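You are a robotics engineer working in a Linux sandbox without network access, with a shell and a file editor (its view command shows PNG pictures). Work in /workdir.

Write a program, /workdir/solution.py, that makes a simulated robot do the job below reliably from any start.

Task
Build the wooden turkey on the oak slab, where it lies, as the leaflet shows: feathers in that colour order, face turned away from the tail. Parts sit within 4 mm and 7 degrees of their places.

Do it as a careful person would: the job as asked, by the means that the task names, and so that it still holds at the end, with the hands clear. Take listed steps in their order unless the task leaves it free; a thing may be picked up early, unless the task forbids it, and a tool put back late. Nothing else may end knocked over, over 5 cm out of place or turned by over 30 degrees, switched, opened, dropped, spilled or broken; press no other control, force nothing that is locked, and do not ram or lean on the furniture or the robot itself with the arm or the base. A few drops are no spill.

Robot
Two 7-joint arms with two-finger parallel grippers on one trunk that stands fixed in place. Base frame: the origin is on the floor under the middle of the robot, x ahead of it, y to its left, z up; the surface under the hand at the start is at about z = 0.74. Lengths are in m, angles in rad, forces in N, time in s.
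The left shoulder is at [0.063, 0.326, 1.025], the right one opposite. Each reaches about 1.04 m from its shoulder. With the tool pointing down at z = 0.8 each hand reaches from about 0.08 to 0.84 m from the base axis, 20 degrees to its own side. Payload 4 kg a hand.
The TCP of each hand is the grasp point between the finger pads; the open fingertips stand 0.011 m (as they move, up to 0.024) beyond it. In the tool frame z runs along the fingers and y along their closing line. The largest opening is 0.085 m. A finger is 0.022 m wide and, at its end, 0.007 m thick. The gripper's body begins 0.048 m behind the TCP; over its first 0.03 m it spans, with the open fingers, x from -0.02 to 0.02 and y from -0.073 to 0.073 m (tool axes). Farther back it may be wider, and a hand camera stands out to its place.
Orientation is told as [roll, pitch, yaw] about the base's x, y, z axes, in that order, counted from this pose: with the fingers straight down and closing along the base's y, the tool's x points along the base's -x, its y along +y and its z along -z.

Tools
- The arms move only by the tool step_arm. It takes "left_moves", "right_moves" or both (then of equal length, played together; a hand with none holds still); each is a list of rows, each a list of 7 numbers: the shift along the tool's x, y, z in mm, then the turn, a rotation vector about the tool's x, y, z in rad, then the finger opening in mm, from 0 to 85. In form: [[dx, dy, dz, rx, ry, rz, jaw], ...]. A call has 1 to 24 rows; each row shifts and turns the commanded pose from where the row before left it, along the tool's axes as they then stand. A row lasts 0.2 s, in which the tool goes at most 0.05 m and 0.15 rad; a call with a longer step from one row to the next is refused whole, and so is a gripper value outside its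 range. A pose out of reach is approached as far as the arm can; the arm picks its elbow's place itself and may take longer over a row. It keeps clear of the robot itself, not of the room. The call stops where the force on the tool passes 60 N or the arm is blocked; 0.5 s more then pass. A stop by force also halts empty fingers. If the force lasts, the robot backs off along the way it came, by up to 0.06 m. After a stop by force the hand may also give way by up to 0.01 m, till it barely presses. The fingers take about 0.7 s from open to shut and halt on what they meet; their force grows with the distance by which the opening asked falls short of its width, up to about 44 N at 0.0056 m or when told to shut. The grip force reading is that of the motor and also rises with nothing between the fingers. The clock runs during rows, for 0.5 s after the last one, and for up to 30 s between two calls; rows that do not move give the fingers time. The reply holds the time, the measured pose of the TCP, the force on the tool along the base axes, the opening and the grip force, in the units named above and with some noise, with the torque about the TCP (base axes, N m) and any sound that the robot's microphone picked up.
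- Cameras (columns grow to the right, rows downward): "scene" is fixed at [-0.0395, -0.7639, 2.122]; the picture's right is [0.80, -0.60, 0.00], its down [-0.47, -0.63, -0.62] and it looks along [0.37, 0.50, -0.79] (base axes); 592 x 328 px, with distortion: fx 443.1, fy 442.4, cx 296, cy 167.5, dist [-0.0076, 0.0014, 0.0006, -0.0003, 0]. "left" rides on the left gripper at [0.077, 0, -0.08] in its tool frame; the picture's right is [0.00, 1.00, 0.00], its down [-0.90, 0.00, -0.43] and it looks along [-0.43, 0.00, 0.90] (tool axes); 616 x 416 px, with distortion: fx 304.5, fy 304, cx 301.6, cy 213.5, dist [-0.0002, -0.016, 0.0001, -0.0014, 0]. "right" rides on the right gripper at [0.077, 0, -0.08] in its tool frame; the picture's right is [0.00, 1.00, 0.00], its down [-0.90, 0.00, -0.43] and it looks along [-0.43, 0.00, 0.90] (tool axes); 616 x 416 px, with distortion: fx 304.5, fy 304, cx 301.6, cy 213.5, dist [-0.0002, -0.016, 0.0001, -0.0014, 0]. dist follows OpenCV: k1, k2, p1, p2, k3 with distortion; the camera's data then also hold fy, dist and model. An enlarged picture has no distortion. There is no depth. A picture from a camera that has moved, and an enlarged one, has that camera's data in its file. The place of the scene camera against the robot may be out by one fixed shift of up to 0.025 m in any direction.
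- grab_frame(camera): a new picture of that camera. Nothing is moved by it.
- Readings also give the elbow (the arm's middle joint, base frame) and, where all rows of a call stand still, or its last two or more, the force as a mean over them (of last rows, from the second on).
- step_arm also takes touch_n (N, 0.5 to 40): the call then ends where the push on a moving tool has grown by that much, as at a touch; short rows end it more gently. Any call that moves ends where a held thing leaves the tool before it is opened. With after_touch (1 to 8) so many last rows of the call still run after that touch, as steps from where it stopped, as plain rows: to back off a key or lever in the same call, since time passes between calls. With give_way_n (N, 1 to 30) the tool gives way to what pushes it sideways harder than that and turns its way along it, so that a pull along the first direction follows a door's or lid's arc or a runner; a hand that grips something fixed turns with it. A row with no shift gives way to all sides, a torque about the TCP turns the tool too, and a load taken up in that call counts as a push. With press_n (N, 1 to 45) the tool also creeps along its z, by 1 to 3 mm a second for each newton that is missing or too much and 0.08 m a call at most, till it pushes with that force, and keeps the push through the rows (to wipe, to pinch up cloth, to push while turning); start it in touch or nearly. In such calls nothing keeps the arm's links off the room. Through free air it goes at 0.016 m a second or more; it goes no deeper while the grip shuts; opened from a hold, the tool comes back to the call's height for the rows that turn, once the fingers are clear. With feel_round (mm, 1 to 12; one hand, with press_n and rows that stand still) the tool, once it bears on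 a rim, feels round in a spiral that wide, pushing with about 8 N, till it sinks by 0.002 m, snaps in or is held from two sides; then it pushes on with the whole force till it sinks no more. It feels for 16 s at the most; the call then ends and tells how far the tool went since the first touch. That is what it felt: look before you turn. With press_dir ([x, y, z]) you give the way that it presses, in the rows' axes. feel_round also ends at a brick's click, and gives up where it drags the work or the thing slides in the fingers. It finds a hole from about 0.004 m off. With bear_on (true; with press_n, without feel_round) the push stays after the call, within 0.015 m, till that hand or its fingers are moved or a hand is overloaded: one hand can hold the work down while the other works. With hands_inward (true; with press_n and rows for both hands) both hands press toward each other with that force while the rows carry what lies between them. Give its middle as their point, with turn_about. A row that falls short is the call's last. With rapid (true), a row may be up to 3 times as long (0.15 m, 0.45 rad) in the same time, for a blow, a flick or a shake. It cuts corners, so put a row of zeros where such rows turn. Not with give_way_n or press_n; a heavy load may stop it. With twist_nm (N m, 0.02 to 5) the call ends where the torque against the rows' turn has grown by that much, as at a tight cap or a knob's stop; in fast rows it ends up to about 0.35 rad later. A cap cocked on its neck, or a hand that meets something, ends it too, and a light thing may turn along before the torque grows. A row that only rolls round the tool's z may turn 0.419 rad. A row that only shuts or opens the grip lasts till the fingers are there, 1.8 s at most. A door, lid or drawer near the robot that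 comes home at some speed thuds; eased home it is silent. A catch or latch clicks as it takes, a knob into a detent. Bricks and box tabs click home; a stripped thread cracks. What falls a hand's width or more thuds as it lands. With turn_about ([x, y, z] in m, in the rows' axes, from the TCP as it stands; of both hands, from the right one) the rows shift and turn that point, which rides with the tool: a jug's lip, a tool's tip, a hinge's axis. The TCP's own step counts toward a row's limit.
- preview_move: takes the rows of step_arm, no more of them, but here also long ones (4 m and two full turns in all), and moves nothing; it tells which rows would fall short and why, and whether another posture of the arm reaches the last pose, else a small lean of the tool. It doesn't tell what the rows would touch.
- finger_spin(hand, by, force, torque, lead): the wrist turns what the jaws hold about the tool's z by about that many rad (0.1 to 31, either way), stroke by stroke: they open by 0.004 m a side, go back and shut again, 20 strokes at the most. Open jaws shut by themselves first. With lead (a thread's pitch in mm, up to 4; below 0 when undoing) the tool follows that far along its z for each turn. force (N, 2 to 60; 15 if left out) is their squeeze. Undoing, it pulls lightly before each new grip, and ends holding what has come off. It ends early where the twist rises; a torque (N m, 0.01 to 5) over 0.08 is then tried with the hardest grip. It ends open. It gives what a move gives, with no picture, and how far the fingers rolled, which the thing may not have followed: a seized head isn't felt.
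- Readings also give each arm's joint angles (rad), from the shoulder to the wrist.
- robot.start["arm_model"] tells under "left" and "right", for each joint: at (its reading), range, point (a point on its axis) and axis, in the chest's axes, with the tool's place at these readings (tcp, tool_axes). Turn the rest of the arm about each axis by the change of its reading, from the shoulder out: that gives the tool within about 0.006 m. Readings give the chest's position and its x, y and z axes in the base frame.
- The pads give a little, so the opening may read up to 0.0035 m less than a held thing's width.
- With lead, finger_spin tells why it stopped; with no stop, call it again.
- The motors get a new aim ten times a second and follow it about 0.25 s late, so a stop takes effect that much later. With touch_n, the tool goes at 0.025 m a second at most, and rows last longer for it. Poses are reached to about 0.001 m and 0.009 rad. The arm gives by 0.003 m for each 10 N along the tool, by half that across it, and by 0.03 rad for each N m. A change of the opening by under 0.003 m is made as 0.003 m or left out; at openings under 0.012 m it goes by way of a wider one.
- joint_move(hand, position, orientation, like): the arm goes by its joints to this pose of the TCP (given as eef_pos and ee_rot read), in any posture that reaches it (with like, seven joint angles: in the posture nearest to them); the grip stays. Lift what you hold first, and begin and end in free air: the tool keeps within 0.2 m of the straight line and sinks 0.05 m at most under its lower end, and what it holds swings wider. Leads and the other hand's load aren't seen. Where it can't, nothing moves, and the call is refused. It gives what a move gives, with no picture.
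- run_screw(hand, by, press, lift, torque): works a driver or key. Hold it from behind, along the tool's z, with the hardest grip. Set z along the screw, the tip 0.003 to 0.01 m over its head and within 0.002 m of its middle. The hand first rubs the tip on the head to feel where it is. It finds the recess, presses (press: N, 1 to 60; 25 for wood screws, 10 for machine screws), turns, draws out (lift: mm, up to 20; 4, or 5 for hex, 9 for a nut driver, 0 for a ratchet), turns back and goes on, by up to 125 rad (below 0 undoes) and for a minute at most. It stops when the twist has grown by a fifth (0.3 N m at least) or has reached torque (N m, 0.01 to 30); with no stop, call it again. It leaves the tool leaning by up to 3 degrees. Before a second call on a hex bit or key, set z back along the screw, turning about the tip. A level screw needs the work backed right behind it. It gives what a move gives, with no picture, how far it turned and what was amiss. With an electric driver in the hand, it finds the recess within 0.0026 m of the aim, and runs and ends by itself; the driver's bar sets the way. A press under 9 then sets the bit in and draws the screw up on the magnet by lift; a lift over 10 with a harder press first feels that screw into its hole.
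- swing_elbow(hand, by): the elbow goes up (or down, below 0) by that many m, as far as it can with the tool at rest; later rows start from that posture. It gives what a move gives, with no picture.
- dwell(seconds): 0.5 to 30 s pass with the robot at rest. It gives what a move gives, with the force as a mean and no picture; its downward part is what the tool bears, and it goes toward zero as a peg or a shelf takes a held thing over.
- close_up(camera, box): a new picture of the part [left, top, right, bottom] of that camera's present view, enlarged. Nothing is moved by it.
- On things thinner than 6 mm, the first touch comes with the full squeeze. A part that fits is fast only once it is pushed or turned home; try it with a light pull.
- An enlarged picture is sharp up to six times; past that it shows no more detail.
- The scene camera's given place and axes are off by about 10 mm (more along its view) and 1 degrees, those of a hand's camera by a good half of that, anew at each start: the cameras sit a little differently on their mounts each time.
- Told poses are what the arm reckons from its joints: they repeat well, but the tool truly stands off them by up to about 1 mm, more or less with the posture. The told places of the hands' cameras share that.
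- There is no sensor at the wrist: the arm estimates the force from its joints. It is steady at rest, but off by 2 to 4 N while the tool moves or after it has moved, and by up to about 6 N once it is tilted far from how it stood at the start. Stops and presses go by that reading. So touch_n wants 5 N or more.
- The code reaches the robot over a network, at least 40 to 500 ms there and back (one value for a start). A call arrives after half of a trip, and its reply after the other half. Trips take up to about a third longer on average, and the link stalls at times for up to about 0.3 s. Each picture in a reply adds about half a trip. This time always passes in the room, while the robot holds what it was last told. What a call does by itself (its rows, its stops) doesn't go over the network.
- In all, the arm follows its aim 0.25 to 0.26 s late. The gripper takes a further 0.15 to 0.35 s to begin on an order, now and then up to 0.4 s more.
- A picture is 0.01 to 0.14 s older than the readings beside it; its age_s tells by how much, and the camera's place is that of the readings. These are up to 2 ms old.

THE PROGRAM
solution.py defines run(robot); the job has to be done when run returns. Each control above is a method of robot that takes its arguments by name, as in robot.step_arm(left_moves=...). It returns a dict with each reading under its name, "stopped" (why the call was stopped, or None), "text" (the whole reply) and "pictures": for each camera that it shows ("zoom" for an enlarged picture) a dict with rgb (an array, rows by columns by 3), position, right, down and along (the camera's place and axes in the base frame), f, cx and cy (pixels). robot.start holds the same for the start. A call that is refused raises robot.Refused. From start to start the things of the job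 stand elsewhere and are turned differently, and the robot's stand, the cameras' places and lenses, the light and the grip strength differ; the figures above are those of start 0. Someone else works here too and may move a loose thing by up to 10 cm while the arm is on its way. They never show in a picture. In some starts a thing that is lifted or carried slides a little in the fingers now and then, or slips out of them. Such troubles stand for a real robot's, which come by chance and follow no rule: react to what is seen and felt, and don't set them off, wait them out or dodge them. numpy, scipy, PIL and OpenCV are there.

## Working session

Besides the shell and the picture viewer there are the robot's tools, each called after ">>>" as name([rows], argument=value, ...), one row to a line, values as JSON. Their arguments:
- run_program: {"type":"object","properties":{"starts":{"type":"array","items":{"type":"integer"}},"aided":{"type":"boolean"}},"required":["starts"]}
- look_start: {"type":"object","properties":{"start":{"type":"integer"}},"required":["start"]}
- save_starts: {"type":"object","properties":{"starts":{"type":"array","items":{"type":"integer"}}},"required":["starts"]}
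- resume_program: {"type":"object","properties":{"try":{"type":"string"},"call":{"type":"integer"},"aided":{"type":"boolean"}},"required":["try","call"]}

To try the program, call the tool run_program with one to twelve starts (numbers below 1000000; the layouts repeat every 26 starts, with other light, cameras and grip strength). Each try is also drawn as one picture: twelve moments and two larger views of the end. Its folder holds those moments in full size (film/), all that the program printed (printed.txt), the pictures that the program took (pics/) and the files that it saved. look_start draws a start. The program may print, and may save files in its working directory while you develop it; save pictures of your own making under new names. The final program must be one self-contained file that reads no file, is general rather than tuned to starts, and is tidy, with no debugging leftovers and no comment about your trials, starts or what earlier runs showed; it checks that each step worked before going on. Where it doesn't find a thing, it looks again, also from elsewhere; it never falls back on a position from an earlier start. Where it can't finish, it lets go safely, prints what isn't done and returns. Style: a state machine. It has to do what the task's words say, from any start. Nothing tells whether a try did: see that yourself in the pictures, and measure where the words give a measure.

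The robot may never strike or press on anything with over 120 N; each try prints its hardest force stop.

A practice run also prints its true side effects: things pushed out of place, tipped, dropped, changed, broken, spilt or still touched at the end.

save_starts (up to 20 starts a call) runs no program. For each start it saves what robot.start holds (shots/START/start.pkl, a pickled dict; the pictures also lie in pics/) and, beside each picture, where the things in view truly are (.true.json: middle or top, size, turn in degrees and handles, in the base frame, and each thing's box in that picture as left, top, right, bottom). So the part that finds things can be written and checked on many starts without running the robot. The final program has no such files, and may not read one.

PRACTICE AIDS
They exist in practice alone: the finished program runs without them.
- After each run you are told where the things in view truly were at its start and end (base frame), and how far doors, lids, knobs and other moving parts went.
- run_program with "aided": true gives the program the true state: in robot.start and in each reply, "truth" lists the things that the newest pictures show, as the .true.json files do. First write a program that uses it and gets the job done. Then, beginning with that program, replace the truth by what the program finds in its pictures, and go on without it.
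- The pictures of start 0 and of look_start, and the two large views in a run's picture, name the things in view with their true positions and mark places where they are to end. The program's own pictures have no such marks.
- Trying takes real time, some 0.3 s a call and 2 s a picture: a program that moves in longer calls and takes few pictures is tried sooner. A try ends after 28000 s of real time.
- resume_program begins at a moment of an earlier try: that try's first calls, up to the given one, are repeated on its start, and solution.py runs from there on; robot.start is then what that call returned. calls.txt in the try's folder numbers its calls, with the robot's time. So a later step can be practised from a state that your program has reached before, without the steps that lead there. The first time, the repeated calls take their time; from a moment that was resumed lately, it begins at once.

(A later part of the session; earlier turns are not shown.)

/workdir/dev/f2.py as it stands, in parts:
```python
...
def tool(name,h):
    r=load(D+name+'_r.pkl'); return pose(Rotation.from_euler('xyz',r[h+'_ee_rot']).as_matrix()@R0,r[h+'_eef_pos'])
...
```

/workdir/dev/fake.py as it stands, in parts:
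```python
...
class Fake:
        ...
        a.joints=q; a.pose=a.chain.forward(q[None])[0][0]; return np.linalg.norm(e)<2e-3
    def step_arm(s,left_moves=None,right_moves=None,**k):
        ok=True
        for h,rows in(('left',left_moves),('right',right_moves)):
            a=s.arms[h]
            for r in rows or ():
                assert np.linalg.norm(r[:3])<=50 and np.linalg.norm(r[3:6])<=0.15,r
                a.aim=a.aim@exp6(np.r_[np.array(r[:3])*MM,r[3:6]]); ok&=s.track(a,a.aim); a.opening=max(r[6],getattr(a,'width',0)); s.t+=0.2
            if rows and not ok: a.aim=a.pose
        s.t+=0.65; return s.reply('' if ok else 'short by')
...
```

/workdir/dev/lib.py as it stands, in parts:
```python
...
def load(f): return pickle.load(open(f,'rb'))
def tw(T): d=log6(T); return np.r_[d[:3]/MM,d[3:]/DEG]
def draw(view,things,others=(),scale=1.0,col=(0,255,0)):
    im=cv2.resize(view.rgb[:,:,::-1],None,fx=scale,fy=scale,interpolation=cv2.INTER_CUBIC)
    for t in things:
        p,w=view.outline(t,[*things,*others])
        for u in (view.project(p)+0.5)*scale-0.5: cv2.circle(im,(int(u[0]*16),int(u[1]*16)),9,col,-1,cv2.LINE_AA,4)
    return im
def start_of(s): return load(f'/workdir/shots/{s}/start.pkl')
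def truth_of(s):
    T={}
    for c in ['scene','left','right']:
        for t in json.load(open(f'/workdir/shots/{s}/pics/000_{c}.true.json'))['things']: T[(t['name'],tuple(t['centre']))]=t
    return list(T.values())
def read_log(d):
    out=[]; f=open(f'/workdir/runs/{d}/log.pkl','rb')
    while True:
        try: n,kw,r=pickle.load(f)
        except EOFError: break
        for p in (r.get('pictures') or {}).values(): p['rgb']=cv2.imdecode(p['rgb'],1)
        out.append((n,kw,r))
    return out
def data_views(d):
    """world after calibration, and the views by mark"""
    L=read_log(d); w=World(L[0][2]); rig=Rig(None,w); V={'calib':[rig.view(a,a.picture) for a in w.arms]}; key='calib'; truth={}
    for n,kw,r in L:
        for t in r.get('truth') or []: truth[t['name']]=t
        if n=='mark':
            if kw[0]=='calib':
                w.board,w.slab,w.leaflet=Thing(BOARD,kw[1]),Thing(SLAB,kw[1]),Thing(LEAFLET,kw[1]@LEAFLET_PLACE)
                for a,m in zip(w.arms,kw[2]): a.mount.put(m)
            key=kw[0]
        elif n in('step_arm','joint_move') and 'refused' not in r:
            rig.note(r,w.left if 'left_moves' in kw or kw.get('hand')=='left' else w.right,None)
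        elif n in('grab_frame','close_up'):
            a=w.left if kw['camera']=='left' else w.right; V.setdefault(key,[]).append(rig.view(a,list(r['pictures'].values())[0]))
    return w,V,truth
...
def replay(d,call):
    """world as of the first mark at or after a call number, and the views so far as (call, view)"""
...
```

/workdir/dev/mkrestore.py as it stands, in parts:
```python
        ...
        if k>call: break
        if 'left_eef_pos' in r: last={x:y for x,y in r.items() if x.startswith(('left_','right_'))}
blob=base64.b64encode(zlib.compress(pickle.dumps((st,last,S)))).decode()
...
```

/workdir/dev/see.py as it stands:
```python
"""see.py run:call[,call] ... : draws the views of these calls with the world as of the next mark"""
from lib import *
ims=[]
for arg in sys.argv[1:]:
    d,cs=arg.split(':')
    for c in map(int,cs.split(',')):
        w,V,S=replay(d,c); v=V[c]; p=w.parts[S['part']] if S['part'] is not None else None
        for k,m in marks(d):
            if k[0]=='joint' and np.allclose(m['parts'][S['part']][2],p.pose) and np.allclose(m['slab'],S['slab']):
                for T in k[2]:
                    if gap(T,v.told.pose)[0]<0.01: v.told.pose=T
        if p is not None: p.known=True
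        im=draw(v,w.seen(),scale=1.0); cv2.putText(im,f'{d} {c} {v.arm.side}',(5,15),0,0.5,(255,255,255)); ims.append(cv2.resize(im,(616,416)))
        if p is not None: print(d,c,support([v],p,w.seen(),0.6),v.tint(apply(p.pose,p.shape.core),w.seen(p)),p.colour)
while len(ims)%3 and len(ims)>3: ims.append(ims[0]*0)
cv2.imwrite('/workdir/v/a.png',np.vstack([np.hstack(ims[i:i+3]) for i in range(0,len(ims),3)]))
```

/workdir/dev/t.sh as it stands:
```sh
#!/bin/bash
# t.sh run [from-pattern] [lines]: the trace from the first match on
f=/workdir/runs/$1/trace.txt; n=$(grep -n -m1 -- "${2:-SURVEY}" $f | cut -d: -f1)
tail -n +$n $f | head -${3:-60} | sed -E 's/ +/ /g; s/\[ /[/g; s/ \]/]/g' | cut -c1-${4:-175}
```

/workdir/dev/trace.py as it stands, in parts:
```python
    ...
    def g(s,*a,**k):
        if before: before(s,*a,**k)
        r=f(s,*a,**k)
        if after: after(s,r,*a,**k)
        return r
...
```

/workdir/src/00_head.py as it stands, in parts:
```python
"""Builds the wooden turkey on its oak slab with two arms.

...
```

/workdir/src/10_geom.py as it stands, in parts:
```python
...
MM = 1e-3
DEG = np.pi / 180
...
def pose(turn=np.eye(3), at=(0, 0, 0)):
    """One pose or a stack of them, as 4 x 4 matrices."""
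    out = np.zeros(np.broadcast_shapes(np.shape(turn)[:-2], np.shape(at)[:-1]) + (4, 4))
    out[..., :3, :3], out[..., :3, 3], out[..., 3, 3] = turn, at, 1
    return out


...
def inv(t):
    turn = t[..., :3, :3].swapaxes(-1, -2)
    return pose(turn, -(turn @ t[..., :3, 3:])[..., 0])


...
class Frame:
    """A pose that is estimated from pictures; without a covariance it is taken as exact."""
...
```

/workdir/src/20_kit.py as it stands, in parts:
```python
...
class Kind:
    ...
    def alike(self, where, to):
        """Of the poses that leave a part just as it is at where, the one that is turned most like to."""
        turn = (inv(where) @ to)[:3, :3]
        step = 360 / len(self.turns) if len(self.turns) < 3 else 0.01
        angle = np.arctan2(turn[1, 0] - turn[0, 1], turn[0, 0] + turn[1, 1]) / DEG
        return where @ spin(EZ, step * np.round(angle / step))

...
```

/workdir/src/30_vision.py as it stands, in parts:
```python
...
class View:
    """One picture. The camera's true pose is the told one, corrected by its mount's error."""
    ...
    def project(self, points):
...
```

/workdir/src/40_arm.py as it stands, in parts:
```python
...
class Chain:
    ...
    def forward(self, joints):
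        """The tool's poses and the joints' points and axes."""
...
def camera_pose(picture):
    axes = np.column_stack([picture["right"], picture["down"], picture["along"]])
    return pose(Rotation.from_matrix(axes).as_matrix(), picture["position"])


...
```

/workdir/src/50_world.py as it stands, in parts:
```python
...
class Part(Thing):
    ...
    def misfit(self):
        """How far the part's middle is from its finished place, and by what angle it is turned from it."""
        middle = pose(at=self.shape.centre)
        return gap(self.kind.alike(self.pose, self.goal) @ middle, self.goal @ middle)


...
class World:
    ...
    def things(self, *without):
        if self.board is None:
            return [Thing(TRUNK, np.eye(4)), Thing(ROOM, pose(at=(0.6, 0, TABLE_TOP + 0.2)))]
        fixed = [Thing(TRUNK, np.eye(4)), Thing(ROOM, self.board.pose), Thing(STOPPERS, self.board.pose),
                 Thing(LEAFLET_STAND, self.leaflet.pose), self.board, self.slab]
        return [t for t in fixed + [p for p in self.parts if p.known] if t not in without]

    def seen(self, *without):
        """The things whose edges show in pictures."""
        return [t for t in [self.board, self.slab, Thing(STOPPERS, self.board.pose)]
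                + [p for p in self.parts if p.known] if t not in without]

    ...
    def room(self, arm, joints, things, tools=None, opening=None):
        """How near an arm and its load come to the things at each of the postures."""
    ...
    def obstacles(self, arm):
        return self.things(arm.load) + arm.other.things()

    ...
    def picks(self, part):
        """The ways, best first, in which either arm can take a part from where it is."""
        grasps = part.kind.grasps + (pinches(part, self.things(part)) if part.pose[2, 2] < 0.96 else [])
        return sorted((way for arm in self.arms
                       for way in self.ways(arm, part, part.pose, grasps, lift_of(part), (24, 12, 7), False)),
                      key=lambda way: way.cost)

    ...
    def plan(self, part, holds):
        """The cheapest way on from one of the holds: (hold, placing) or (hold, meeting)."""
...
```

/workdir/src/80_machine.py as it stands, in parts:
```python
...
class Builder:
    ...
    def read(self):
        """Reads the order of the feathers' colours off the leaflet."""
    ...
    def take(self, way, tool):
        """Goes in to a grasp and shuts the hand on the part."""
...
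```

```bash
cd /workdir && grep -n -B9 -A14 "TROUBLE RELEASE" runs/013_start12/trace.txt | sed -E 's/ +/ /g' | cut -c1-170; echo ====4; dev/t.sh 013_start4 "PICK body" 30; echo ====8;  grep -B6 -A3 "TROUBLE AIM" runs/013_start8/trace.txt | sed -E 's/ +/ /g' | cut -c1-170; dev/t.sh 013_start8 "PICK body" 30
```

```text
338- joint[598] [0.94 0.77] tip [-0.25 -0.58 9.49] rot [-0.4 0.01 -0.33] part [-0.27 0.08 0.23 -0.05 0.01 -0.21] host [-0.15 0.14 -0.15]
339- joint[602] [0.94 0.79] tip [0.26 0.6 4.1 ] rot [ 0.07 -0.17 0.13] part [-0.13 -0.17 -0.27 -0.04 0.08 -0.01] host [0.02 0.07 0.08]
340-[602|940s] INSERT orange feather
341- before push: tip [ 0.16 -0.34 1.54]
342- push 4.5 None tip [-0.52 -0.08 -4.6 ] F [ 0.51 -0.65 -2.35]
343- push 20.5 None tip [ -0.62 -0.16 -19.17] F [0.8 0.35 0.68]
344- joint[609] [0.95 0.77] tip [ 1.7 1.51 -18.74] rot [ 0.45 -0.83 -0.42] part [ 2.16 0.94 -0.28 0.68 -1.03 -0.87] host [-0.07 -0.92 -0.13]
345-[609|948s] RELEASE orange feather
346- joint[614] [0.92 0.88] tip [ 0.42 0.27 -18.72] rot [-3.22 0.14 -0.57] part [-1.58 -1.22 -0.81 -3.45 0.65 -0.13] host [ 0.7 0.01 -0.69]
347: TROUBLE RELEASE the orange feather is not in its place
348-[614|953s] RECOVER orange feather
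349-[615|957s] CHECK_BOARD orange feather
350- park right
351-[619|966s] CHOOSE orange feather
352-[619|966s] LOCATE orange feather
353- identify 0.45
354- examine orange feather [682.89 135.94 761.41] False [ 0.01 -0.68 0.74]
355- identify 0.38
356- examine orange feather [676.71 -89.06 764.27] False [ 0.01 -0.68 0.74]
357- identify 0.66
358- examine orange feather [555.41 200.54 817.27] False [ 0.01 -0.68 0.74]
359- identify 0.09
360- examine orange feather [ 407.06 -319.36 795.27] False [ 0.01 -0.68 0.74]
361- identify 0.35
====4
[313|491s] PICK body
 park right
 take left w80 c0.7 at[-9. -14.55 78.2] z[0. 0.5 -0.87] dir [0.31 0.39 -0.87] corr [2.24 -0.67 -0.41 -0.24 -2.62 -1.26] open 104
 TROUBLE PICK the fingers shut to 41.6 mm on the body
[323|521s] RECOVER body
[325|527s] CHECK_BOARD body
[328|532s] CHOOSE body
[328|532s] LOCATE body
 identify 0.92
 examine body [583.26 -90.42 795.06] True [-0.05 -0. 1.]
[333|544s] CHOOSE body
[333|544s] PICK body
 take left w80 c0.0 at[-9. 0. 82.1] z[0. 0. -1.] dir [0. -0. -1.] corr [3.02 -1.58 -0.33 -0.06 -2.92 0.05] open 104
 opening 77.7 F [-0.9 2.8 6.7] err [-0.69 0.58 -3.75 0.23 -0.11 -0.08]
 TROUBLE PICK the body slipped out of the left hand
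[341|561s] RECOVER body
[342|562s] CHECK_BOARD body
[344|566s] CHOOSE body
[344|566s] LOCATE body
 identify 0.91
 examine body [586.63 -93.4 795.19] True [0.05 0. 1.]
[349|577s] CHOOSE body
[349|577s] PICK body
 take left w80 c4.7 at[3.1 -13.5 76.38] z[-1. 0. -0.] dir [0.91 -0.41 -0.] corr [-0.46 2.51 -1.56 -1.65 2.25 0.01] open 104
 TROUBLE PICK the fingers shut to 52.8 mm on the body
====8
[52|133s] CARRY tail
 park left
 place right dir [-0. 0.89 -0.46] watch [ 0.79 -0.24 -0.56]
[55|148s] AIM tail
 hold False 0.3 moved(tool axes) [ 0. -0. 0. 0. 0. 0.]
 joint[57] [0.38 0.91] tip [ 1.74 0.02 22.42] rot [-0.1 -0.08 0.09] part [0. 0. 0. 0. 0. 0.] host [-1.87 0.01 -0.69]
 TROUBLE AIM the tail and its place are not clearly seen
[57|148s] RECOVER tail
[57|148s] DECIDE tail
 hold True 0.66 moved(tool axes) [ -2.7 -0.63 5.3 0.25 -29.69 1.99]
[407|630s] PICK body
 take right w80 c0.3 at[-9. 7.53 81.11] z[0. -0.26 -0.97] dir [-0.22 -0.14 -0.97] corr [0.23 0.36 -1.59 -0.2 0.07 -0.06] open 104
 TROUBLE PICK the fingers shut to 68.7 mm on the body
[414|645s] RECOVER body
[418|655s] CHECK_BOARD body
 park left
[422|664s] CHOOSE body
[422|664s] LOCATE body
 identify 0.9
 examine body [348.74 -545.43 787.61] True [-0. 0.77 0.64]
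[433|692s] CHOOSE body
[433|692s] PICK body
 take right w80 c1.0 at[-9. -20.58 73.58] z[0. 0.71 -0.71] dir [-0.08 -0.05 -1.] corr [-0.13 -0.26 -1.88 -0.2 0.1 0.05] open 104
 TROUBLE PICK the fingers shut to 70.0 mm on the body
```

```bash
cd /workdir && cat > /tmp/i1.py <<'EOF'
from lib import *
d='013_start12'
w,V,S=replay(d,549)
for p in w.parts:
    e=tw(inv(p.goal)@p.kind.alike(p.pose,p.goal)); print(p.name,p.known,p.seated,np.array(p.misfit())/[MM,DEG],e)
print(V.keys())
ims=[draw(V[k],w.seen(),scale=1.3) for k in sorted(V)[-2:]]
cv2.imwrite('/workdir/v/a.png',np.hstack(ims))
EOF
PYTHONPATH=dev python3 /tmp/i1.py; sed -n '547,549p;693,696p' runs/013_start12/calls.txt | cut -c1-250
```

```text
547 851.1 s step_arm
548 851.3 s close_up
549 851.6 s close_up
693 1176.1 s step_arm
694 1176.2 s close_up
695 1184.0 s step_arm
696 1186.5 s step_armTraceback (most recent call last):
  File "/tmp/i1.py", line 1, in <module>
    from lib import *
  File "/workdir/dev/lib.py", line 2, in <module>
    for _f in sorted(glob.glob('/workdir/src/*.py')): exec(compile(open(_f).read(),_f,'exec'))
                                                      ~~~~^^^^^^^^^^^^^^^^^^^^^^^^^^^^^^^^^^^^
  File "/workdir/src/00_head.py", line 13, in <module>
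    import cv2
ModuleNotFoundError: No module named 'cv2'
```

View /workdir/v/a.png

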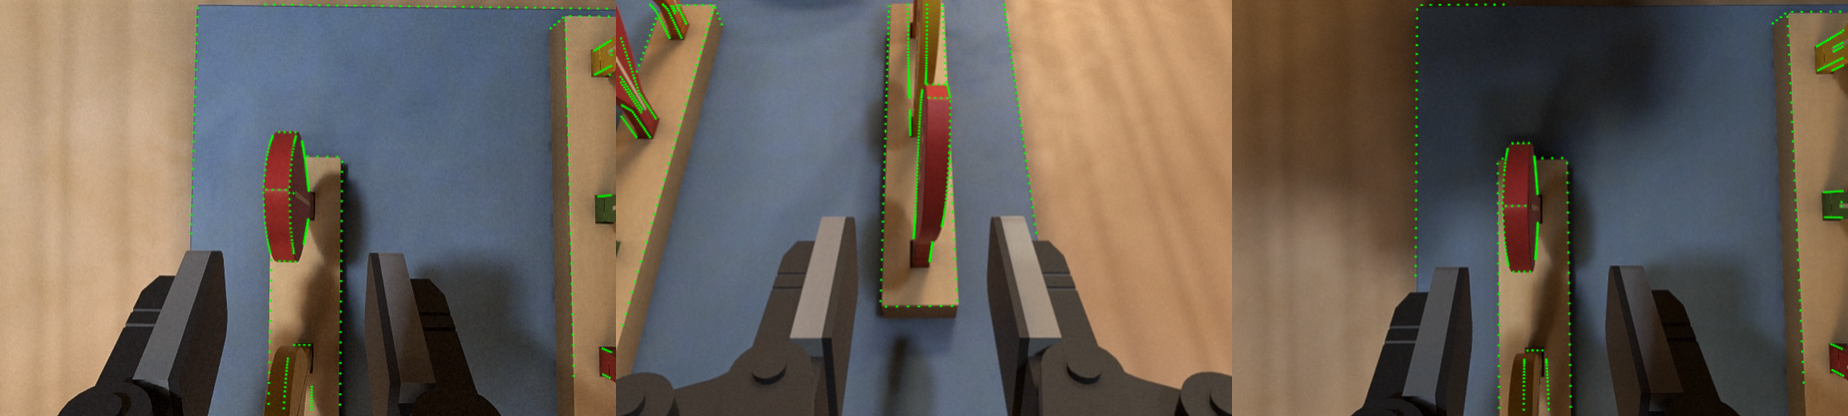

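```bash
cd /workdir && cat > py <<'EOF'
#!/bin/bash
PYTHONPATH=/workdir/dev:$PYTHONPATH exec python3 "$@"
EOF
chmod +x py; ./py /tmp/i1.py
```

```text
tail True True [0.72 0.31] [ 0.01 -0.36  0.52  0.12 -0.13  0.25]
red feather True True [2.56 1.73] [ 0.99 -0.99 -0.51  1.49 -0.53  0.71]
orange feather True False [4.04 2.94] [ 0.96 -0.75 -1.26  2.92  0.32 -0.21]
yellow feather True True [3.41 2.99] [ 1.8  -0.19 -1.14  2.5  -0.01  1.65]
green feather True True [1.45 0.61] [ 1.26 -0.   -1.07  0.01 -0.3   0.53]
yellow feather True True [3.99 2.07] [ 2.46  1.36 -1.03 -2.   -0.54 -0.04]
orange feather True False [4.37 1.62] [ 2.38  3.07 -0.64 -1.08 -1.12  0.43]
red feather True True [3.85 3.02] [ 0.36  1.    0.42 -2.8   0.51 -1.  ]
body True True [0.52 0.42] [ 0.34 -0.11 -0.43  0.15 -0.2  -0.34]
pumpkin True True [1.62 0.78] [ 0.19  0.44  1.56 -0.05 -0.78  0.  ]
wing True True [3.74 4.26] [ 0.43 -0.62 -0.27  4.23  0.45 -0.3 ]
wing True True [3.27 4.44] [ 0.71  0.14  0.05 -4.38 -0.75 -0.09]
head True True [1.75 3.8 ] [ 1.99  0.13  2.08  0.96 -3.45 -1.25]
hat True True [0.91 2.  ] [ 0.02  0.07  0.75 -1.11  1.66  0.  ]
dict_keys([510, 511, 515, 516, 519, 525, 527, 528, 531, 532, 535, 536, 540, 541, 545, 546, 548, 549])
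```

View /workdir/v/a.png

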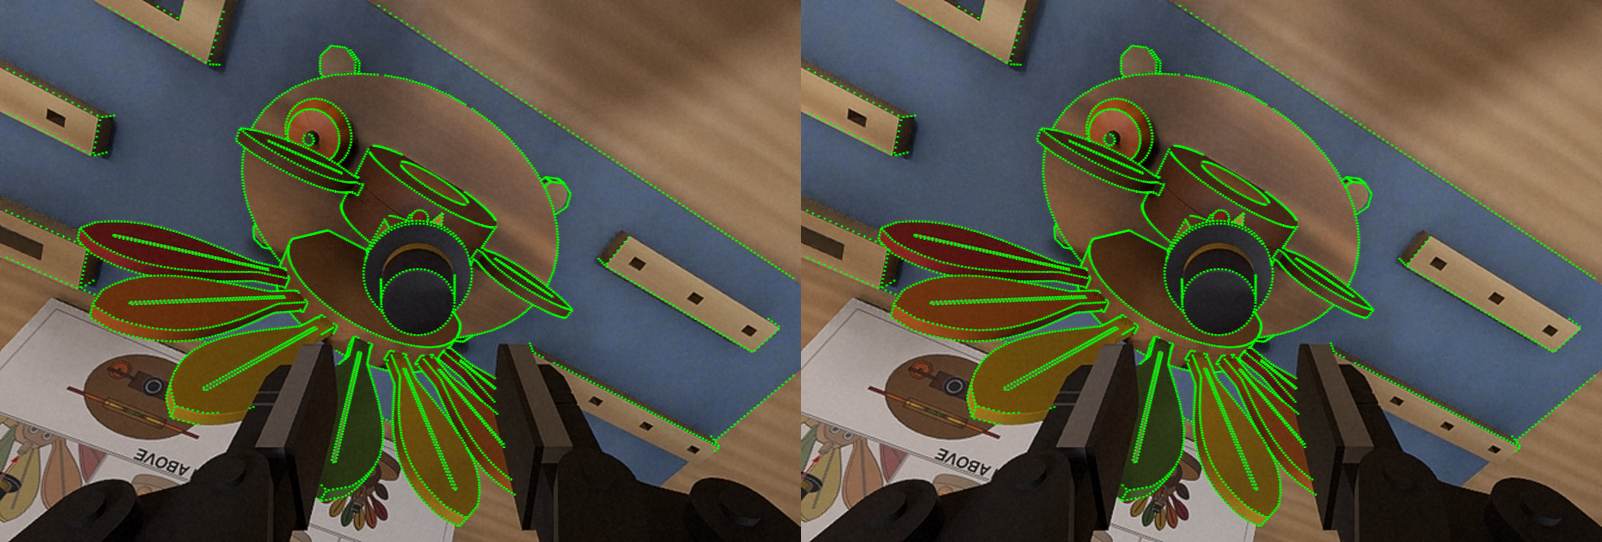

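```bash
cd /workdir && cat > dev/blk.py <<'EOF'
"""blk.py run call : the arms at a blocked call"""
from lib import *
d,c=sys.argv[1],int(sys.argv[2]); L=[x for x in read_log(d) if x[0]!='mark']
w,V,S=replay(d,c)
for k in range(c-2,c+1):
    n,kw,r=L[k]
    if 'left_eef_pos' not in r: print(k,n); continue
    print(k,n,[x for x in kw],len(kw.get('left_moves') or kw.get('right_moves') or []),r['stopped'])
    for a in w.arms:
        a.read(r); pts=a.chain.forward(a.joints[None])[1][0]
        print('  ',a.side,'q',a.joints,'tcp',a.pose[:3,3],'z',a.pose[:3,2],'elbow',pts[3],r[a.side+'_elbow'],'wrist',pts[5],'F',a.force)
for a in w.arms:
    print(a.side,'room',[(round(float(w.room(a,a.joints[None],[t])[0]/MM),1)) for t in w.obstacles(a)[:6]+a.other.things()])
EOF
./py dev/blk.py 013_start12 695; ./py dev/blk.py 013_start1 493; ls runs/013_start12/film
```

```text
693 step_arm ['right_moves'] 20 None
   left q [-0.55  0.82 -0.15  1.29 -0.6   1.39 -0.14] tcp [0.59 0.38 0.93] z [ 0.04 -0.68 -0.73] elbow [0.32 0.49 1.31] [0.3179, 0.4951, 1.3129] wrist [0.57 0.59 1.15] F [-1.4  0.3  2.7]
   right q [-0.11  0.34  0.07  2.3  -0.88  1.03 -1.28] tcp [ 0.31 -0.17  0.92] z [-0.11  0.67 -0.73] elbow [ 0.2  -0.35  1.42] [0.1999, -0.3502, 1.4208] wrist [ 0.35 -0.38  1.15] F [-2.7 -1.6  0.7]
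694 close_up
695 step_arm ['left_moves'] 11 stopped in row 10 (left hand): the arm was blocked (forearm on something outside); the commanded pose is now the measured one
   left q [-0.84  0.74  0.1   1.26 -0.36  1.57 -0.14] tcp [0.42 0.62 0.93] z [-0.01 -0.49 -0.87] elbow [0.25 0.55 1.34] [0.2462, 0.5451, 1.335] wrist [0.42 0.77 1.2 ] F [-0.9  0.4  1.9]
   right q [-0.1   0.34  0.07  2.3  -0.88  1.03 -1.28] tcp [ 0.31 -0.17  0.92] z [-0.11  0.67 -0.73] elbow [ 0.2  -0.35  1.42] [0.2012, -0.35, 1.421] wrist [ 0.35 -0.38  1.15] F [-2.2 -1.3 -0.5]
left room [20.0, 20.0, 20.0, 20.0, 20.0, 20.0, 20.0, 20.0, 20.0]
right room [20.0, 20.0, 20.0, 20.0, 20.0, 20.0, 20.0, 20.0, 20.0]
491 step_arm ['right_moves'] 17 None
   left q [ 1.21  1.2   0.16  2.25  2.24  1.54 -1.47] tcp [0.5  0.   0.85] z [ 0.97 -0.21 -0.1 ] elbow [ 0.2  -0.04  1.18] [0.202, -0.035, 1.178] wrist [0.2  0.07 0.88] F [1.5 0.3 1.1]
   right q [ 0.5   0.26 -0.13  1.79 -0.13  0.74  2.75] tcp [ 0.44 -0.02  1.  ] z [ 0.2   0.3  -0.93] elbow [ 0.16 -0.28  1.43] [0.1577, -0.2831, 1.4312] wrist [ 0.38 -0.11  1.29] F [ 0.6 -0.6  2.2]
492 step_arm ['right_moves', 'touch_n'] 6 None
   left q [ 1.21  1.2   0.16  2.25  2.24  1.54 -1.47] tcp [0.5  0.   0.85] z [ 0.97 -0.21 -0.1 ] elbow [ 0.2  -0.04  1.18] [0.202, -0.035, 1.178] wrist [0.2  0.07 0.88] F [1.4 0.2 1.2]
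   right q [ 0.47  0.17 -0.14  1.73 -0.14  0.9   2.76] tcp [ 0.43 -0.03  1.05] z [ 0.2   0.3  -0.93] elbow [ 0.12 -0.3   1.44] [0.1249, -0.303, 1.44] wrist [ 0.37 -0.13  1.34] F [-0.5  2.2  1.8]
493 step_arm ['left_moves'] 24 stopped in row 7 (left hand): the arm was blocked (hand on the other arm); the commanded pose is now the measured one
   left q [ 1.23  0.63  0.22  2.33  2.25  1.04 -1.05] tcp [0.49 0.   0.96] z [ 0.93 -0.19 -0.31] elbow [0.15 0.1  1.36] [0.147, 0.097, 1.364] wrist [0.2  0.06 1.06] F [ 4.5  1.6 -1.8]
   right q [ 0.46  0.15 -0.14  1.73 -0.16  0.91  2.77] tcp [ 0.42 -0.03  1.06] z [ 0.21  0.32 -0.92] elbow [ 0.12 -0.31  1.44] [0.117, -0.3081, 1.441] wrist [ 0.36 -0.13  1.35] F [-3.6  1.4  7.1]
left room [-13.4, 20.0, 20.0, 20.0, 20.0, 20.0, -3.9, 20.0, 20.0]
right room [20.0, 20.0, 20.0, 20.0, 20.0, 20.0, -3.6, 20.0, 20.0]
00_0s.png
01_41s.png
02_110s.png
03_164s.png
04_236s.png
05_326s.png
06_501s.png
07_702s.png
08_876s.png
09_1024s.png
10_1274s.png
11_1478s.png
```

```bash
cd /workdir && cat > /tmp/s1.py <<'EOF'
from lib import *
ims=[]
for s in (12,1,4,2,6,19):
    st=start_of(s); p=st['pictures']['scene']; v=View(p,Frame(camera_pose(p)),Frame(np.eye(4)))
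    im=np.ascontiguousarray(v.rgb[:,:,::-1]); im=np.clip(255*(im/255.)**0.6,0,255).astype(np.uint8)
    for y in (0.8,0.9,1.0,-0.8,-0.9):
        for z,c in ((0.74,(0,255,0)),(1.2,(255,0,0))):
            u=v.project(np.array([(0.3,y,z),(0.9,y,z)])).astype(int); cv2.line(im,tuple(u[0]),tuple(u[1]),c,1)
    ims.append(im)
cv2.imwrite('/workdir/v/a.png',np.vstack([np.hstack(ims[:3]),np.hstack(ims[3:])]))
EOF
./py /tmp/s1.py
```

```text
(no output)
```

View /workdir/v/a.png

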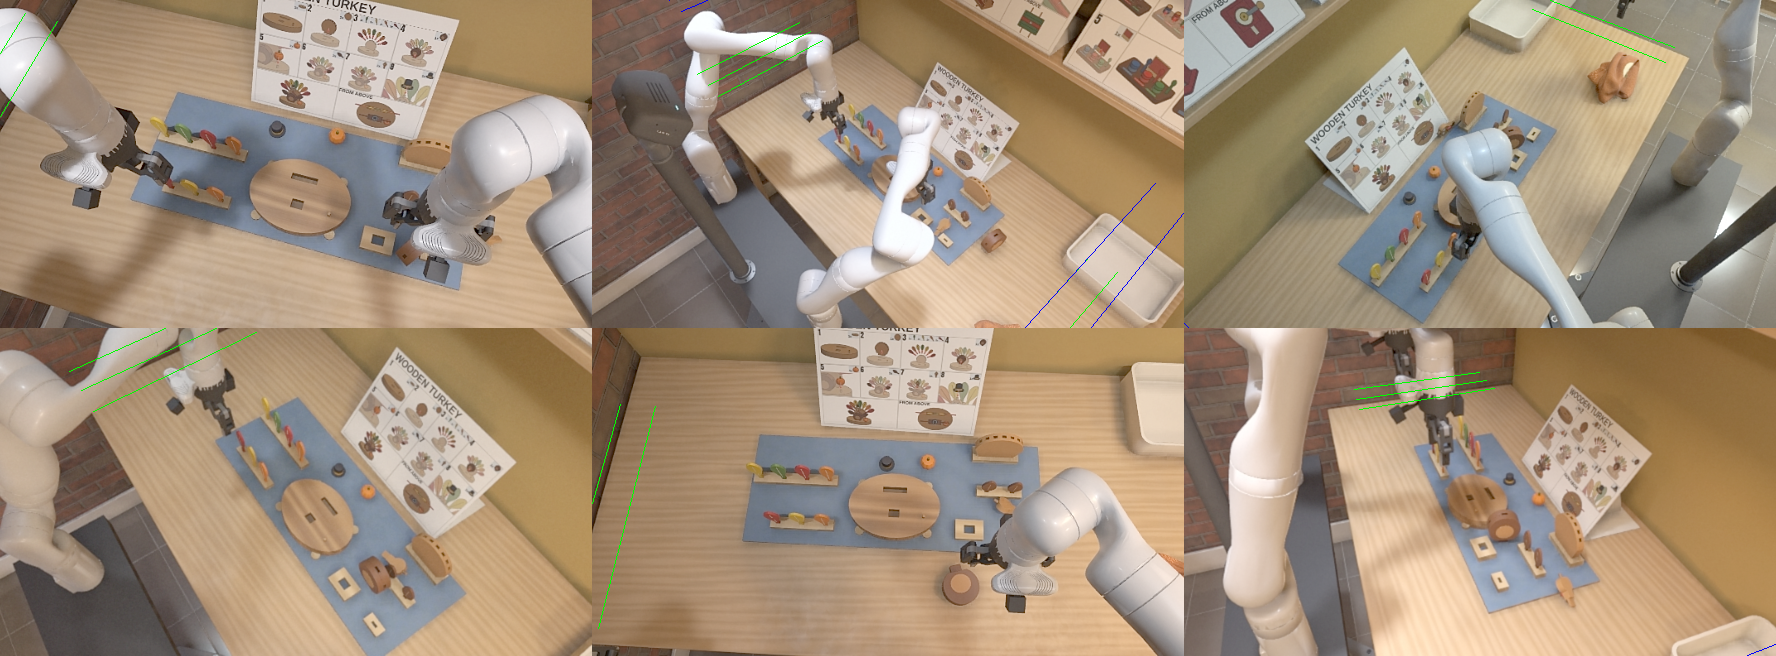

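```bash
cd /workdir && cat > /tmp/s1.py <<'EOF'
from lib import *
ims=[]
for s in (12,1,6,19,2,9,14,21,25):
    st=start_of(s); p=st['pictures']['scene']; v=View(p,Frame(camera_pose(p)),Frame(np.eye(4)))
    c=[t for t in truth_of(s) if t['name']=='oak slab']
    if not c: c=[dict(centre=[0.59,0,0])]
    x0,y0=c[0]['centre'][:2]
    im=np.ascontiguousarray(v.rgb[:,:,::-1]); im=np.clip(255*(im/255.)**0.6,0,255).astype(np.uint8)
    u=v.project(np.array([(x0-0.33,y0+0.79,0.74),(x0+0.43,y0+0.79,0.74),(x0+0.43,y0-0.79,0.74)])).astype(int); cv2.polylines(im,[u],False,(0,255,0),1)
    cv2.putText(im,f'{s} {x0} {y0}',(5,320),0,0.5,(255,255,255))
    ims.append(im)
cv2.imwrite('/workdir/v/b.png',np.vstack([np.hstack(ims[:3]),np.hstack(ims[3:6]),np.hstack(ims[6:])]))
EOF
./py /tmp/s1.py; sed -n '482,490p' runs/013_start1/calls.txt | tr '\n' ';'; cd dev; python3 see.py 013_start1:485,490 013_start12:459,465 013_start4:318,336
```

```text
482 870.1 s step_arm;483 872.6 s step_arm;484 873.0 s close_up;485 874.5 s step_arm;486 877.0 s step_arm;487 878.4 s step_arm;488 880.6 s step_arm;489 881.9 s step_arm;490 882.2 s close_up;Traceback (most recent call last):
  File "/workdir/dev/see.py", line 7, in <module>
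    w,V,S=replay(d,c); v=V[c]; p=w.parts[S['part']] if S['part'] is not None else None
                         ~^^^
KeyError: 485
```

View /workdir/v/b.png

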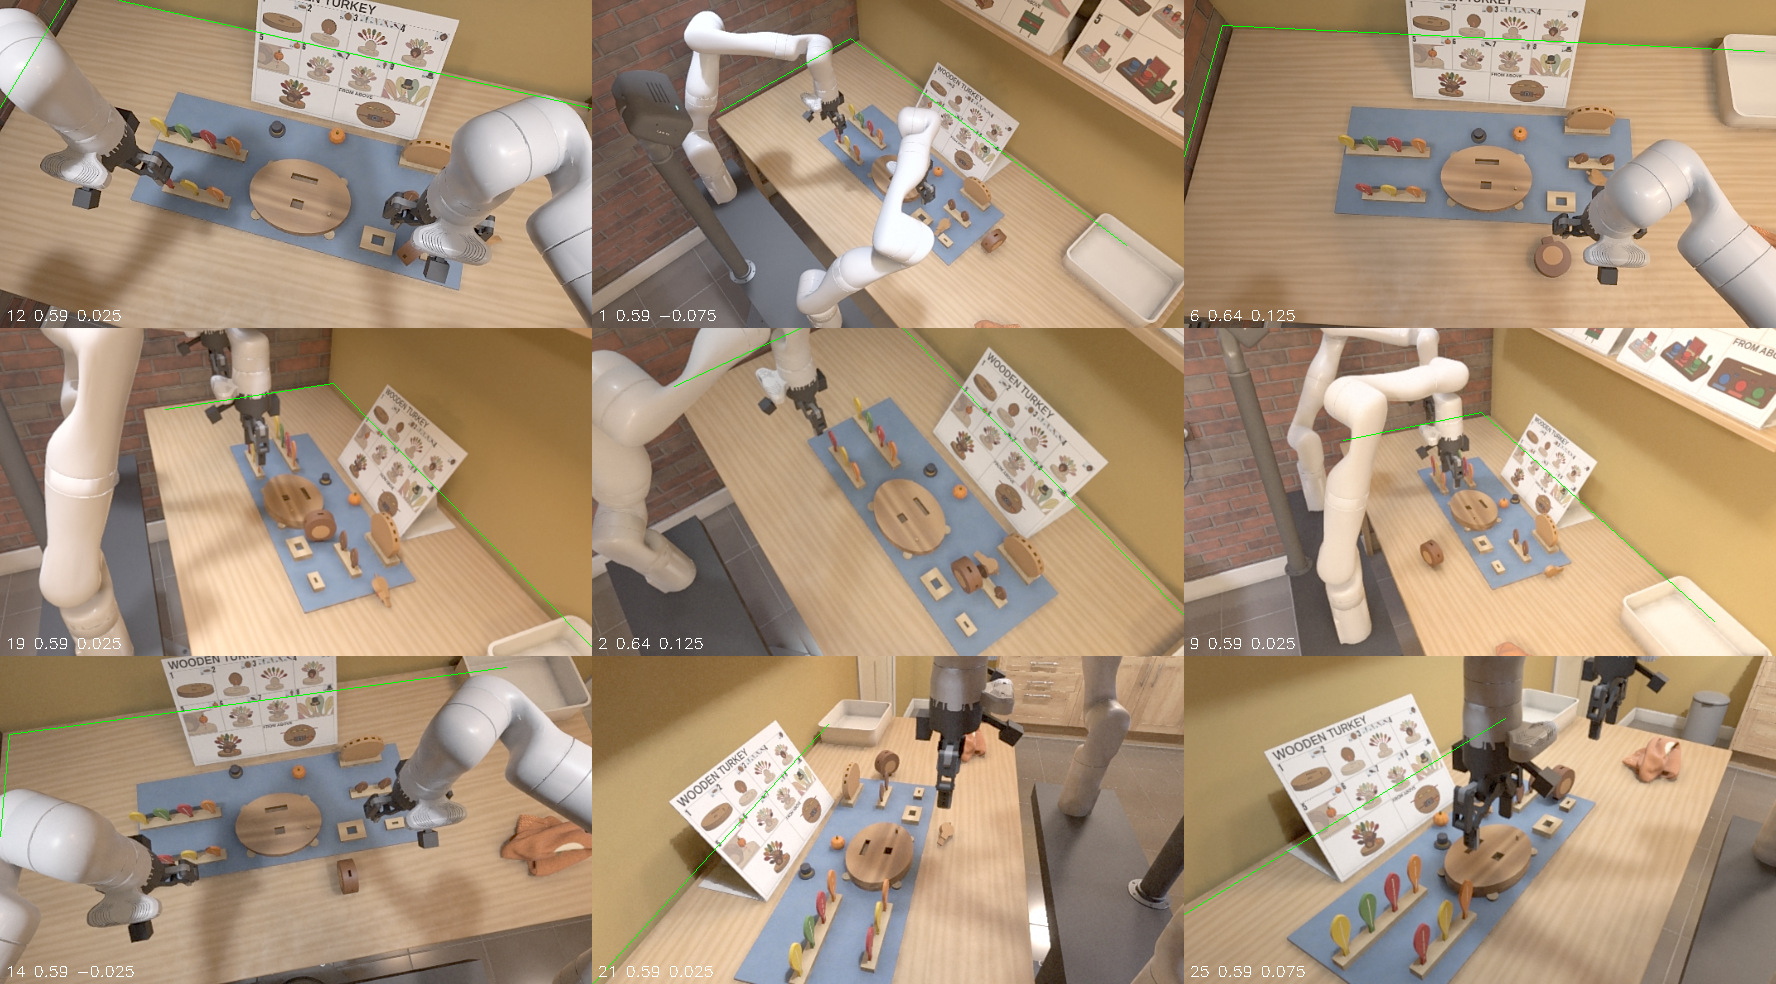

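```bash
cd /workdir; grep -n close_up runs/013_start12/calls.txt | awk -F: '$1>455 && $1<467' | tr '\n' ';';  grep -n close_up runs/013_start4/calls.txt | awk -F: '$1>313 && $1<340'| tr '\n' ';'; cd dev; python3 see.py 013_start1:484,490 013_start12:459,465 013_start4:318,336
```

```text
459:459 704.8 s close_up;465:465 713.2 s close_up;319:319 513.7 s close_up;331:331 539.7 s close_up;333:333 543.7 s close_up;336:336 552.4 s close_up;013_start1 484 (0.25708402631338484, 161) [ 0.5   0.55 -0.08] head
013_start1 490 (0.45111050326984603, 113) [ 0.39  0.41 -0.89] head
013_start12 459 (0.160001624081373, 176) [0.37 0.49 0.27] head
013_start12 465 (0.4978829325911274, 226) [ 0.49  0.54 -0.12] headTraceback (most recent call last):
  File "/workdir/dev/see.py", line 7, in <module>
    w,V,S=replay(d,c); v=V[c]; p=w.parts[S['part']] if S['part'] is not None else None
                         ~^^^
KeyError: 318
```

```bash
cd /workdir/dev; python3 see.py 013_start1:484,490 013_start12:459,465 013_start4:319,336 >/dev/null
```

```text
(no output)
```

View /workdir/v/a.png

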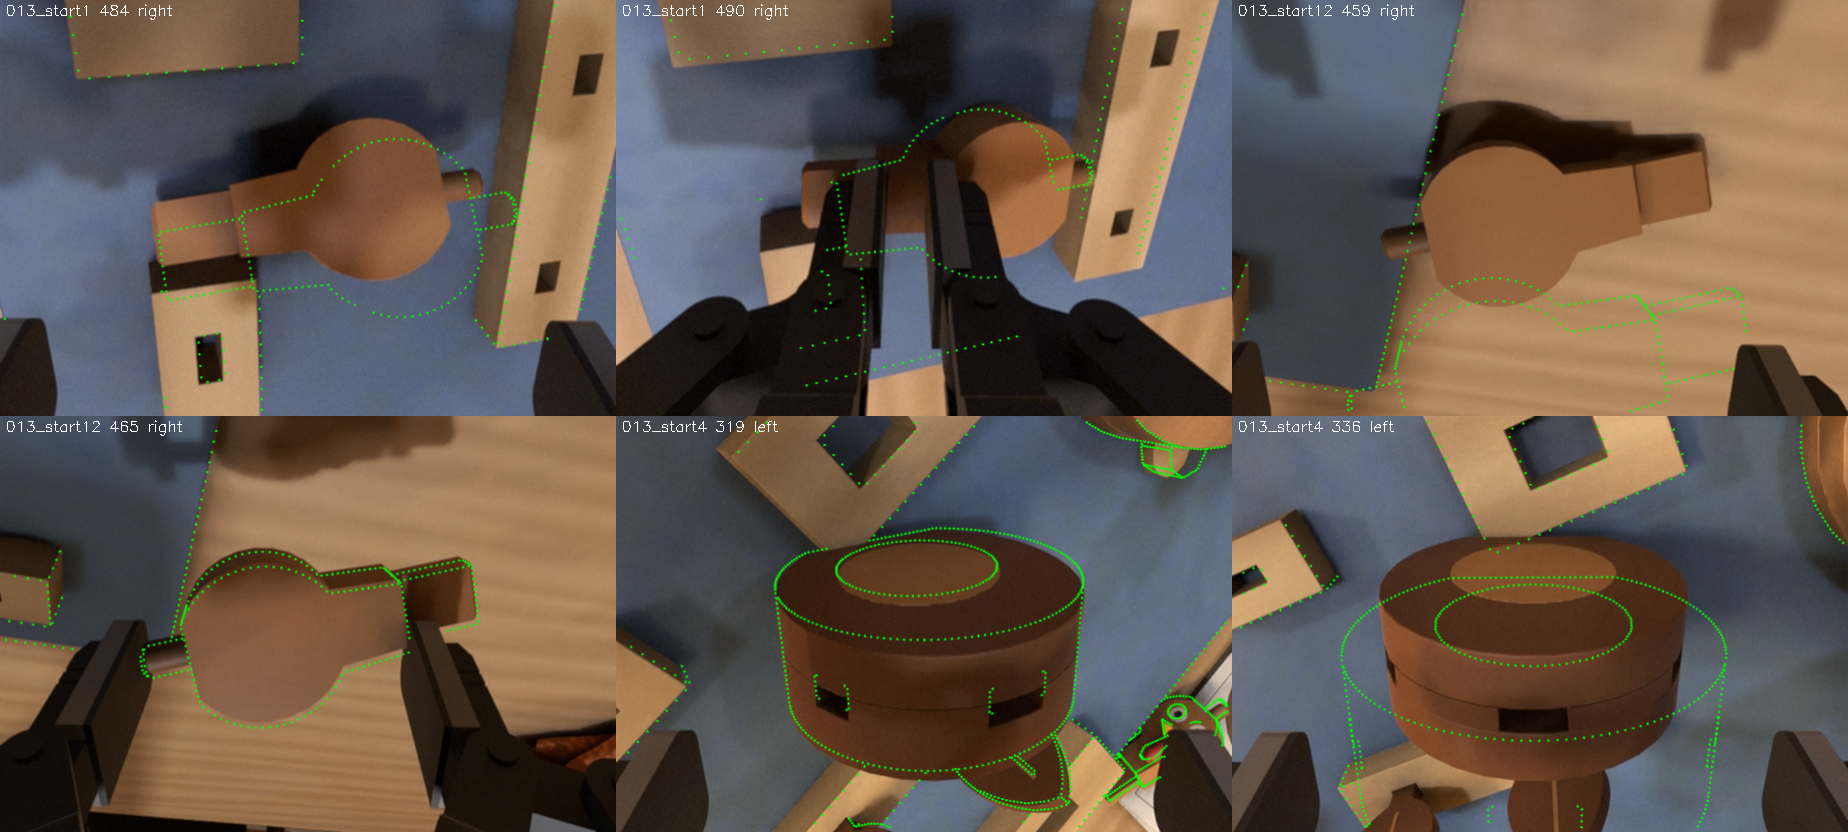

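```bash
cd /workdir; cat dev/why.py dev/sim.py; cat > dev/opt.py <<'EOF'
"""opt.py run call: the picks for the part at that call, and the plan"""
from lib import *
d,c=sys.argv[1],int(sys.argv[2]); w,V,S=replay(d,c)
p=next(p for p in w.parts if not p.seated); print(p.name,p.pose[2,:3],p.centre)
def gd(g): return f'w{g.width} c{g.cost:.1f} at{g.tool[:3,3]/MM} z{g.tool[:3,2]} y{g.tool[:3,1]}'
t=time.time(); P=w.picks(p); print(len(P),round(time.time()-t,1)); seen=Counter()
for x in P:
    k=(round(x.grasp.width/6),x.grasp in p.kind.grasps); seen[k]+=1
    if seen[k]<3: print(' ',x.arm.side,round(x.cost,1),gd(x.grasp),x.opening,k[1])
t=time.time(); h,n=w.plan(p,P); print('plan',round(time.time()-t,1),h.arm.side,round(h.cost,1),gd(h.grasp),'->',gd(n.take.grasp) if isinstance(n,Meeting) else 'direct')
EOF
./py dev/opt.py 013_start12 455; ./py dev/opt.py 013_start1 481; python3 -c "
import json
for s in (4,8):
  for t in json.load(open(f'shots/{s}/pics/000_scene.true.json'))['things']:
    if 'body' in t['name']: print(t)"
```

```text
from lib import *
def world_of(d,upto):
    s=int(d.split('start')[1]); S=[m for k,m in marks(d) if m['parts'] and all(p[3] for p in m['parts'])][0]; w=World(start_of(s%26)); restore(w,S)
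    for p in w.parts:
        if p.name==upto: return w,p
        p.pose=p.goal; p.seated=True
def gname(g):
    return f"w{g.width}"
def summ(ways):
    by={}
    for y in ways: by.setdefault((y.arm.side[0],y.grasp.width),[]).append(y)
    return '; '.join(f"{k[0]}{k[1]} n{len(v)} c{v[0].cost:.0f} t{np.degrees(np.arccos(min(1,-v[0].path[1,2,2]))):.0f} z{v[0].grasp.tool[:3,2].round(1)}" for k,v in by.items())
if __name__=='__main__':
    for d in sys.argv[1].split(','):
        w,p=world_of(d,sys.argv[2]); print(d,'at(board)',apply(inv(w.board.pose),p.centre)/MM,'up',p.pose[2,:3],'axis',p.pose[:3,2],'board',w.board.pose[:3,3],tw(w.board.pose)[5].round(1))
        t=time.time(); P=w.picks(p); print('  pick',round(time.time()-t),summ(P)[:500])
        for a in w.arms: print('  place',summ(w.placings(a,p,p.kind.grasps)))
"""dry run of the machine on the kinematic stand-in with perfect perception"""
import lib,sys
from fake import *
lib.refine=lambda *a,**k:None; lib.support=lambda *a,**k:(0.9,100); lib.fits_colour=lambda *a:True
lib.View=lambda p,told,*a:type('V',(),dict(told=told))
def dry(d,verbose=1,edit=None,only=None):
    s=int(d.split('start')[1]); S=marks(d)[-1][1]; R=Fake(start_of(s%26)); b=Builder(R); w=b.world; restore(w,S)
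    for a in w.arms: a.aim=a.pose; a.jaw=85.
    if edit: edit(w)
    take=b.take
    def tk(way,tool): R.arms[way.arm.side].width=way.grasp.width; take(way,tool); log.append(f"{way.arm.side[0].upper()}w{way.grasp.width}z{way.grasp.tool[2,3]/MM:.0f}c{way.grasp.cost:.1f}t{np.degrees(np.arccos(min(1,-tool[2,2]))):.0f}")
    b.take=tk; st=State.CHOOSE; log=[]; t0=time.time(); last=None; tl=0
    def flush():
        if log and verbose: print(f'  {last.name}:',*log,f'{R.t-tl:.0f}s')
    while st not in(State.DONE,State.INSPECT):
        try:
            if st is State.INSERT: a=b.holder; b.rig.move(a,[b.tool_for(-b.part.kind.travel)]); st=State.RELEASE; log.append(f"-> t{np.degrees(np.arccos(min(1,-a.pose[2,2]))):.0f} watch{unit(b.part.pose[:3,3]-a.other.camera[:3,3]).round(1)}")
            if st is State.PICK and only and not any(k in b.part.name for k in only): b.part.pose=b.part.goal; b.part.seated=True; st=State.CHOOSE
            st=getattr(b,st.name.lower())()
        except Trouble as e:
            log.append(f'TROUBLE {st.name} {e}'); b.part.pose=b.part.goal; b.part.seated=b.part.known=True
            for a in w.arms: a.load=None; R.arms[a.side].width=0
            st=State.CHOOSE
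        if b.part is not last: flush(); log=[]; last=b.part; tl=R.t
        if len(log)>8: log.append('LOOP'); flush(); return
    print(d,'sim',round(R.t),'joint moves',R.jm,'cpu',round(time.time()-t0))
if __name__=='__main__':
    for d in sys.argv[1].split(','): dry(d,only=sys.argv[2].split(',') if len(sys.argv)>2 else None)
wing [ 0.02 -0.93  0.38] [0.57 0.08 0.84]
80 6.0
  left 4.3 w36 c3.2 at[ 3.01  0.   58.23] z[-0.26  0.   -0.97] y[0. 1. 0.] 60 True
  left 4.5 w6 c1.0 at[ 0.    0.   85.12] z[ 0.  0. -1.] y[1. 0. 0.] 30 True
  left 4.5 w36 c3.3 at[ 5.81  0.   57.07] z[-0.5   0.   -0.87] y[0. 1. 0.] 60 True
  left 5.1 w6 c1.3 at[ 0.    9.56 82.56] z[ 0.   -0.5  -0.87] y[1. 0. 0.] 30 True
  left 10.9 w7 c7.9 at[ -2.28 -29.21  73.49] z[ 0.05  0.44 -0.9 ] y[-0.98  0.2   0.04] 31 False
  left 12.8 w7 c11.0 at[  0.16  -4.83 103.38] z[ 0.05  0.44 -0.9 ] y[-0.98  0.2   0.04] 31 False
  right 13.2 w49 c11.0 at[  1.81 -17.53  64.71] z[ 0.32  0.76 -0.57] y[0.09 0.58 0.81] 73 False
  left 13.8 w46 c9.4 at[ -0.74 -18.92  67.36] z[-0.02  0.81 -0.59] y[-0.01 -0.59 -0.81] 70 False
plan 1.8 left 4.3 w36 c3.2 at[ 3.01  0.   58.23] z[-0.26  0.   -0.97] y[0. 1. 0.] -> direct
wing [ 0.01 -0.92  0.38] [ 0.57 -0.02  0.84]
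117 6.5
  left 5.1 w36 c4.1 at[-21.37   0.    52.73] z[ 0.97  0.   -0.26] y[0. 1. 0.] 60 True
  left 6.0 w36 c3.8 at[-11.23   0.    50.01] z[ 0.97  0.   -0.26] y[0. 1. 0.] 48 True
  left 6.1 w6 c1.0 at[ 0.    0.   85.12] z[ 0.  0. -1.] y[1. 0. 0.] 30 True
  left 7.1 w6 c1.2 at[ 0.   -4.95 84.47] z[ 0.    0.26 -0.97] y[1. 0. 0.] 30 True
  left 10.9 w7 c3.9 at[  0.44 -12.7   83.48] z[-0.03  0.46 -0.89] y[-1.   -0.    0.03] 31 False
  left 11.1 w7 c3.9 at[  0.44 -12.7   83.48] z[-0.03  0.46 -0.89] y[ 1.    0.   -0.03] 19 False
  right 13.1 w46 c11.2 at[ -8.88 -17.15  67.15] z[ 0.31  0.75 -0.58] y[0.11 0.58 0.81] 70 False
  right 13.5 w46 c11.6 at[  0.56 -20.3   68.14] z[ 0.31  0.75 -0.58] y[0.11 0.58 0.81] 70 False
  right 13.9 w44 c11.8 at[  2.43 -19.89  70.17] z[ 0.04  0.81 -0.59] y[-0.23  0.58  0.78] 68 False
  right 14.9 w44 c11.8 at[  2.43 -19.89  70.17] z[ 0.04  0.81 -0.59] y[ 0.23 -0.58 -0.78] 68 False
plan 2.1 left 5.1 w36 c4.1 at[-21.37   0.    52.73] z[ 0.97  0.   -0.26] y[0. 1. 0.] -> direct
{'name': 'turkey body', 'centre': [0.582, -0.099, 0.796], 'size': [0.086, 0.036, 0.096], 'yaw': 51.0, 'tilt': 3, 'foot_top_z': [0.747, 0.845], 'box': [318, 125, 341, 149]}
{'name': 'turkey body', 'centre': [0.553, -0.421, 0.788], 'size': [0.086, 0.036, 0.096], 'yaw': 32.0, 'tilt': 0, 'foot_top_z': [0.74, 0.836]}
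```

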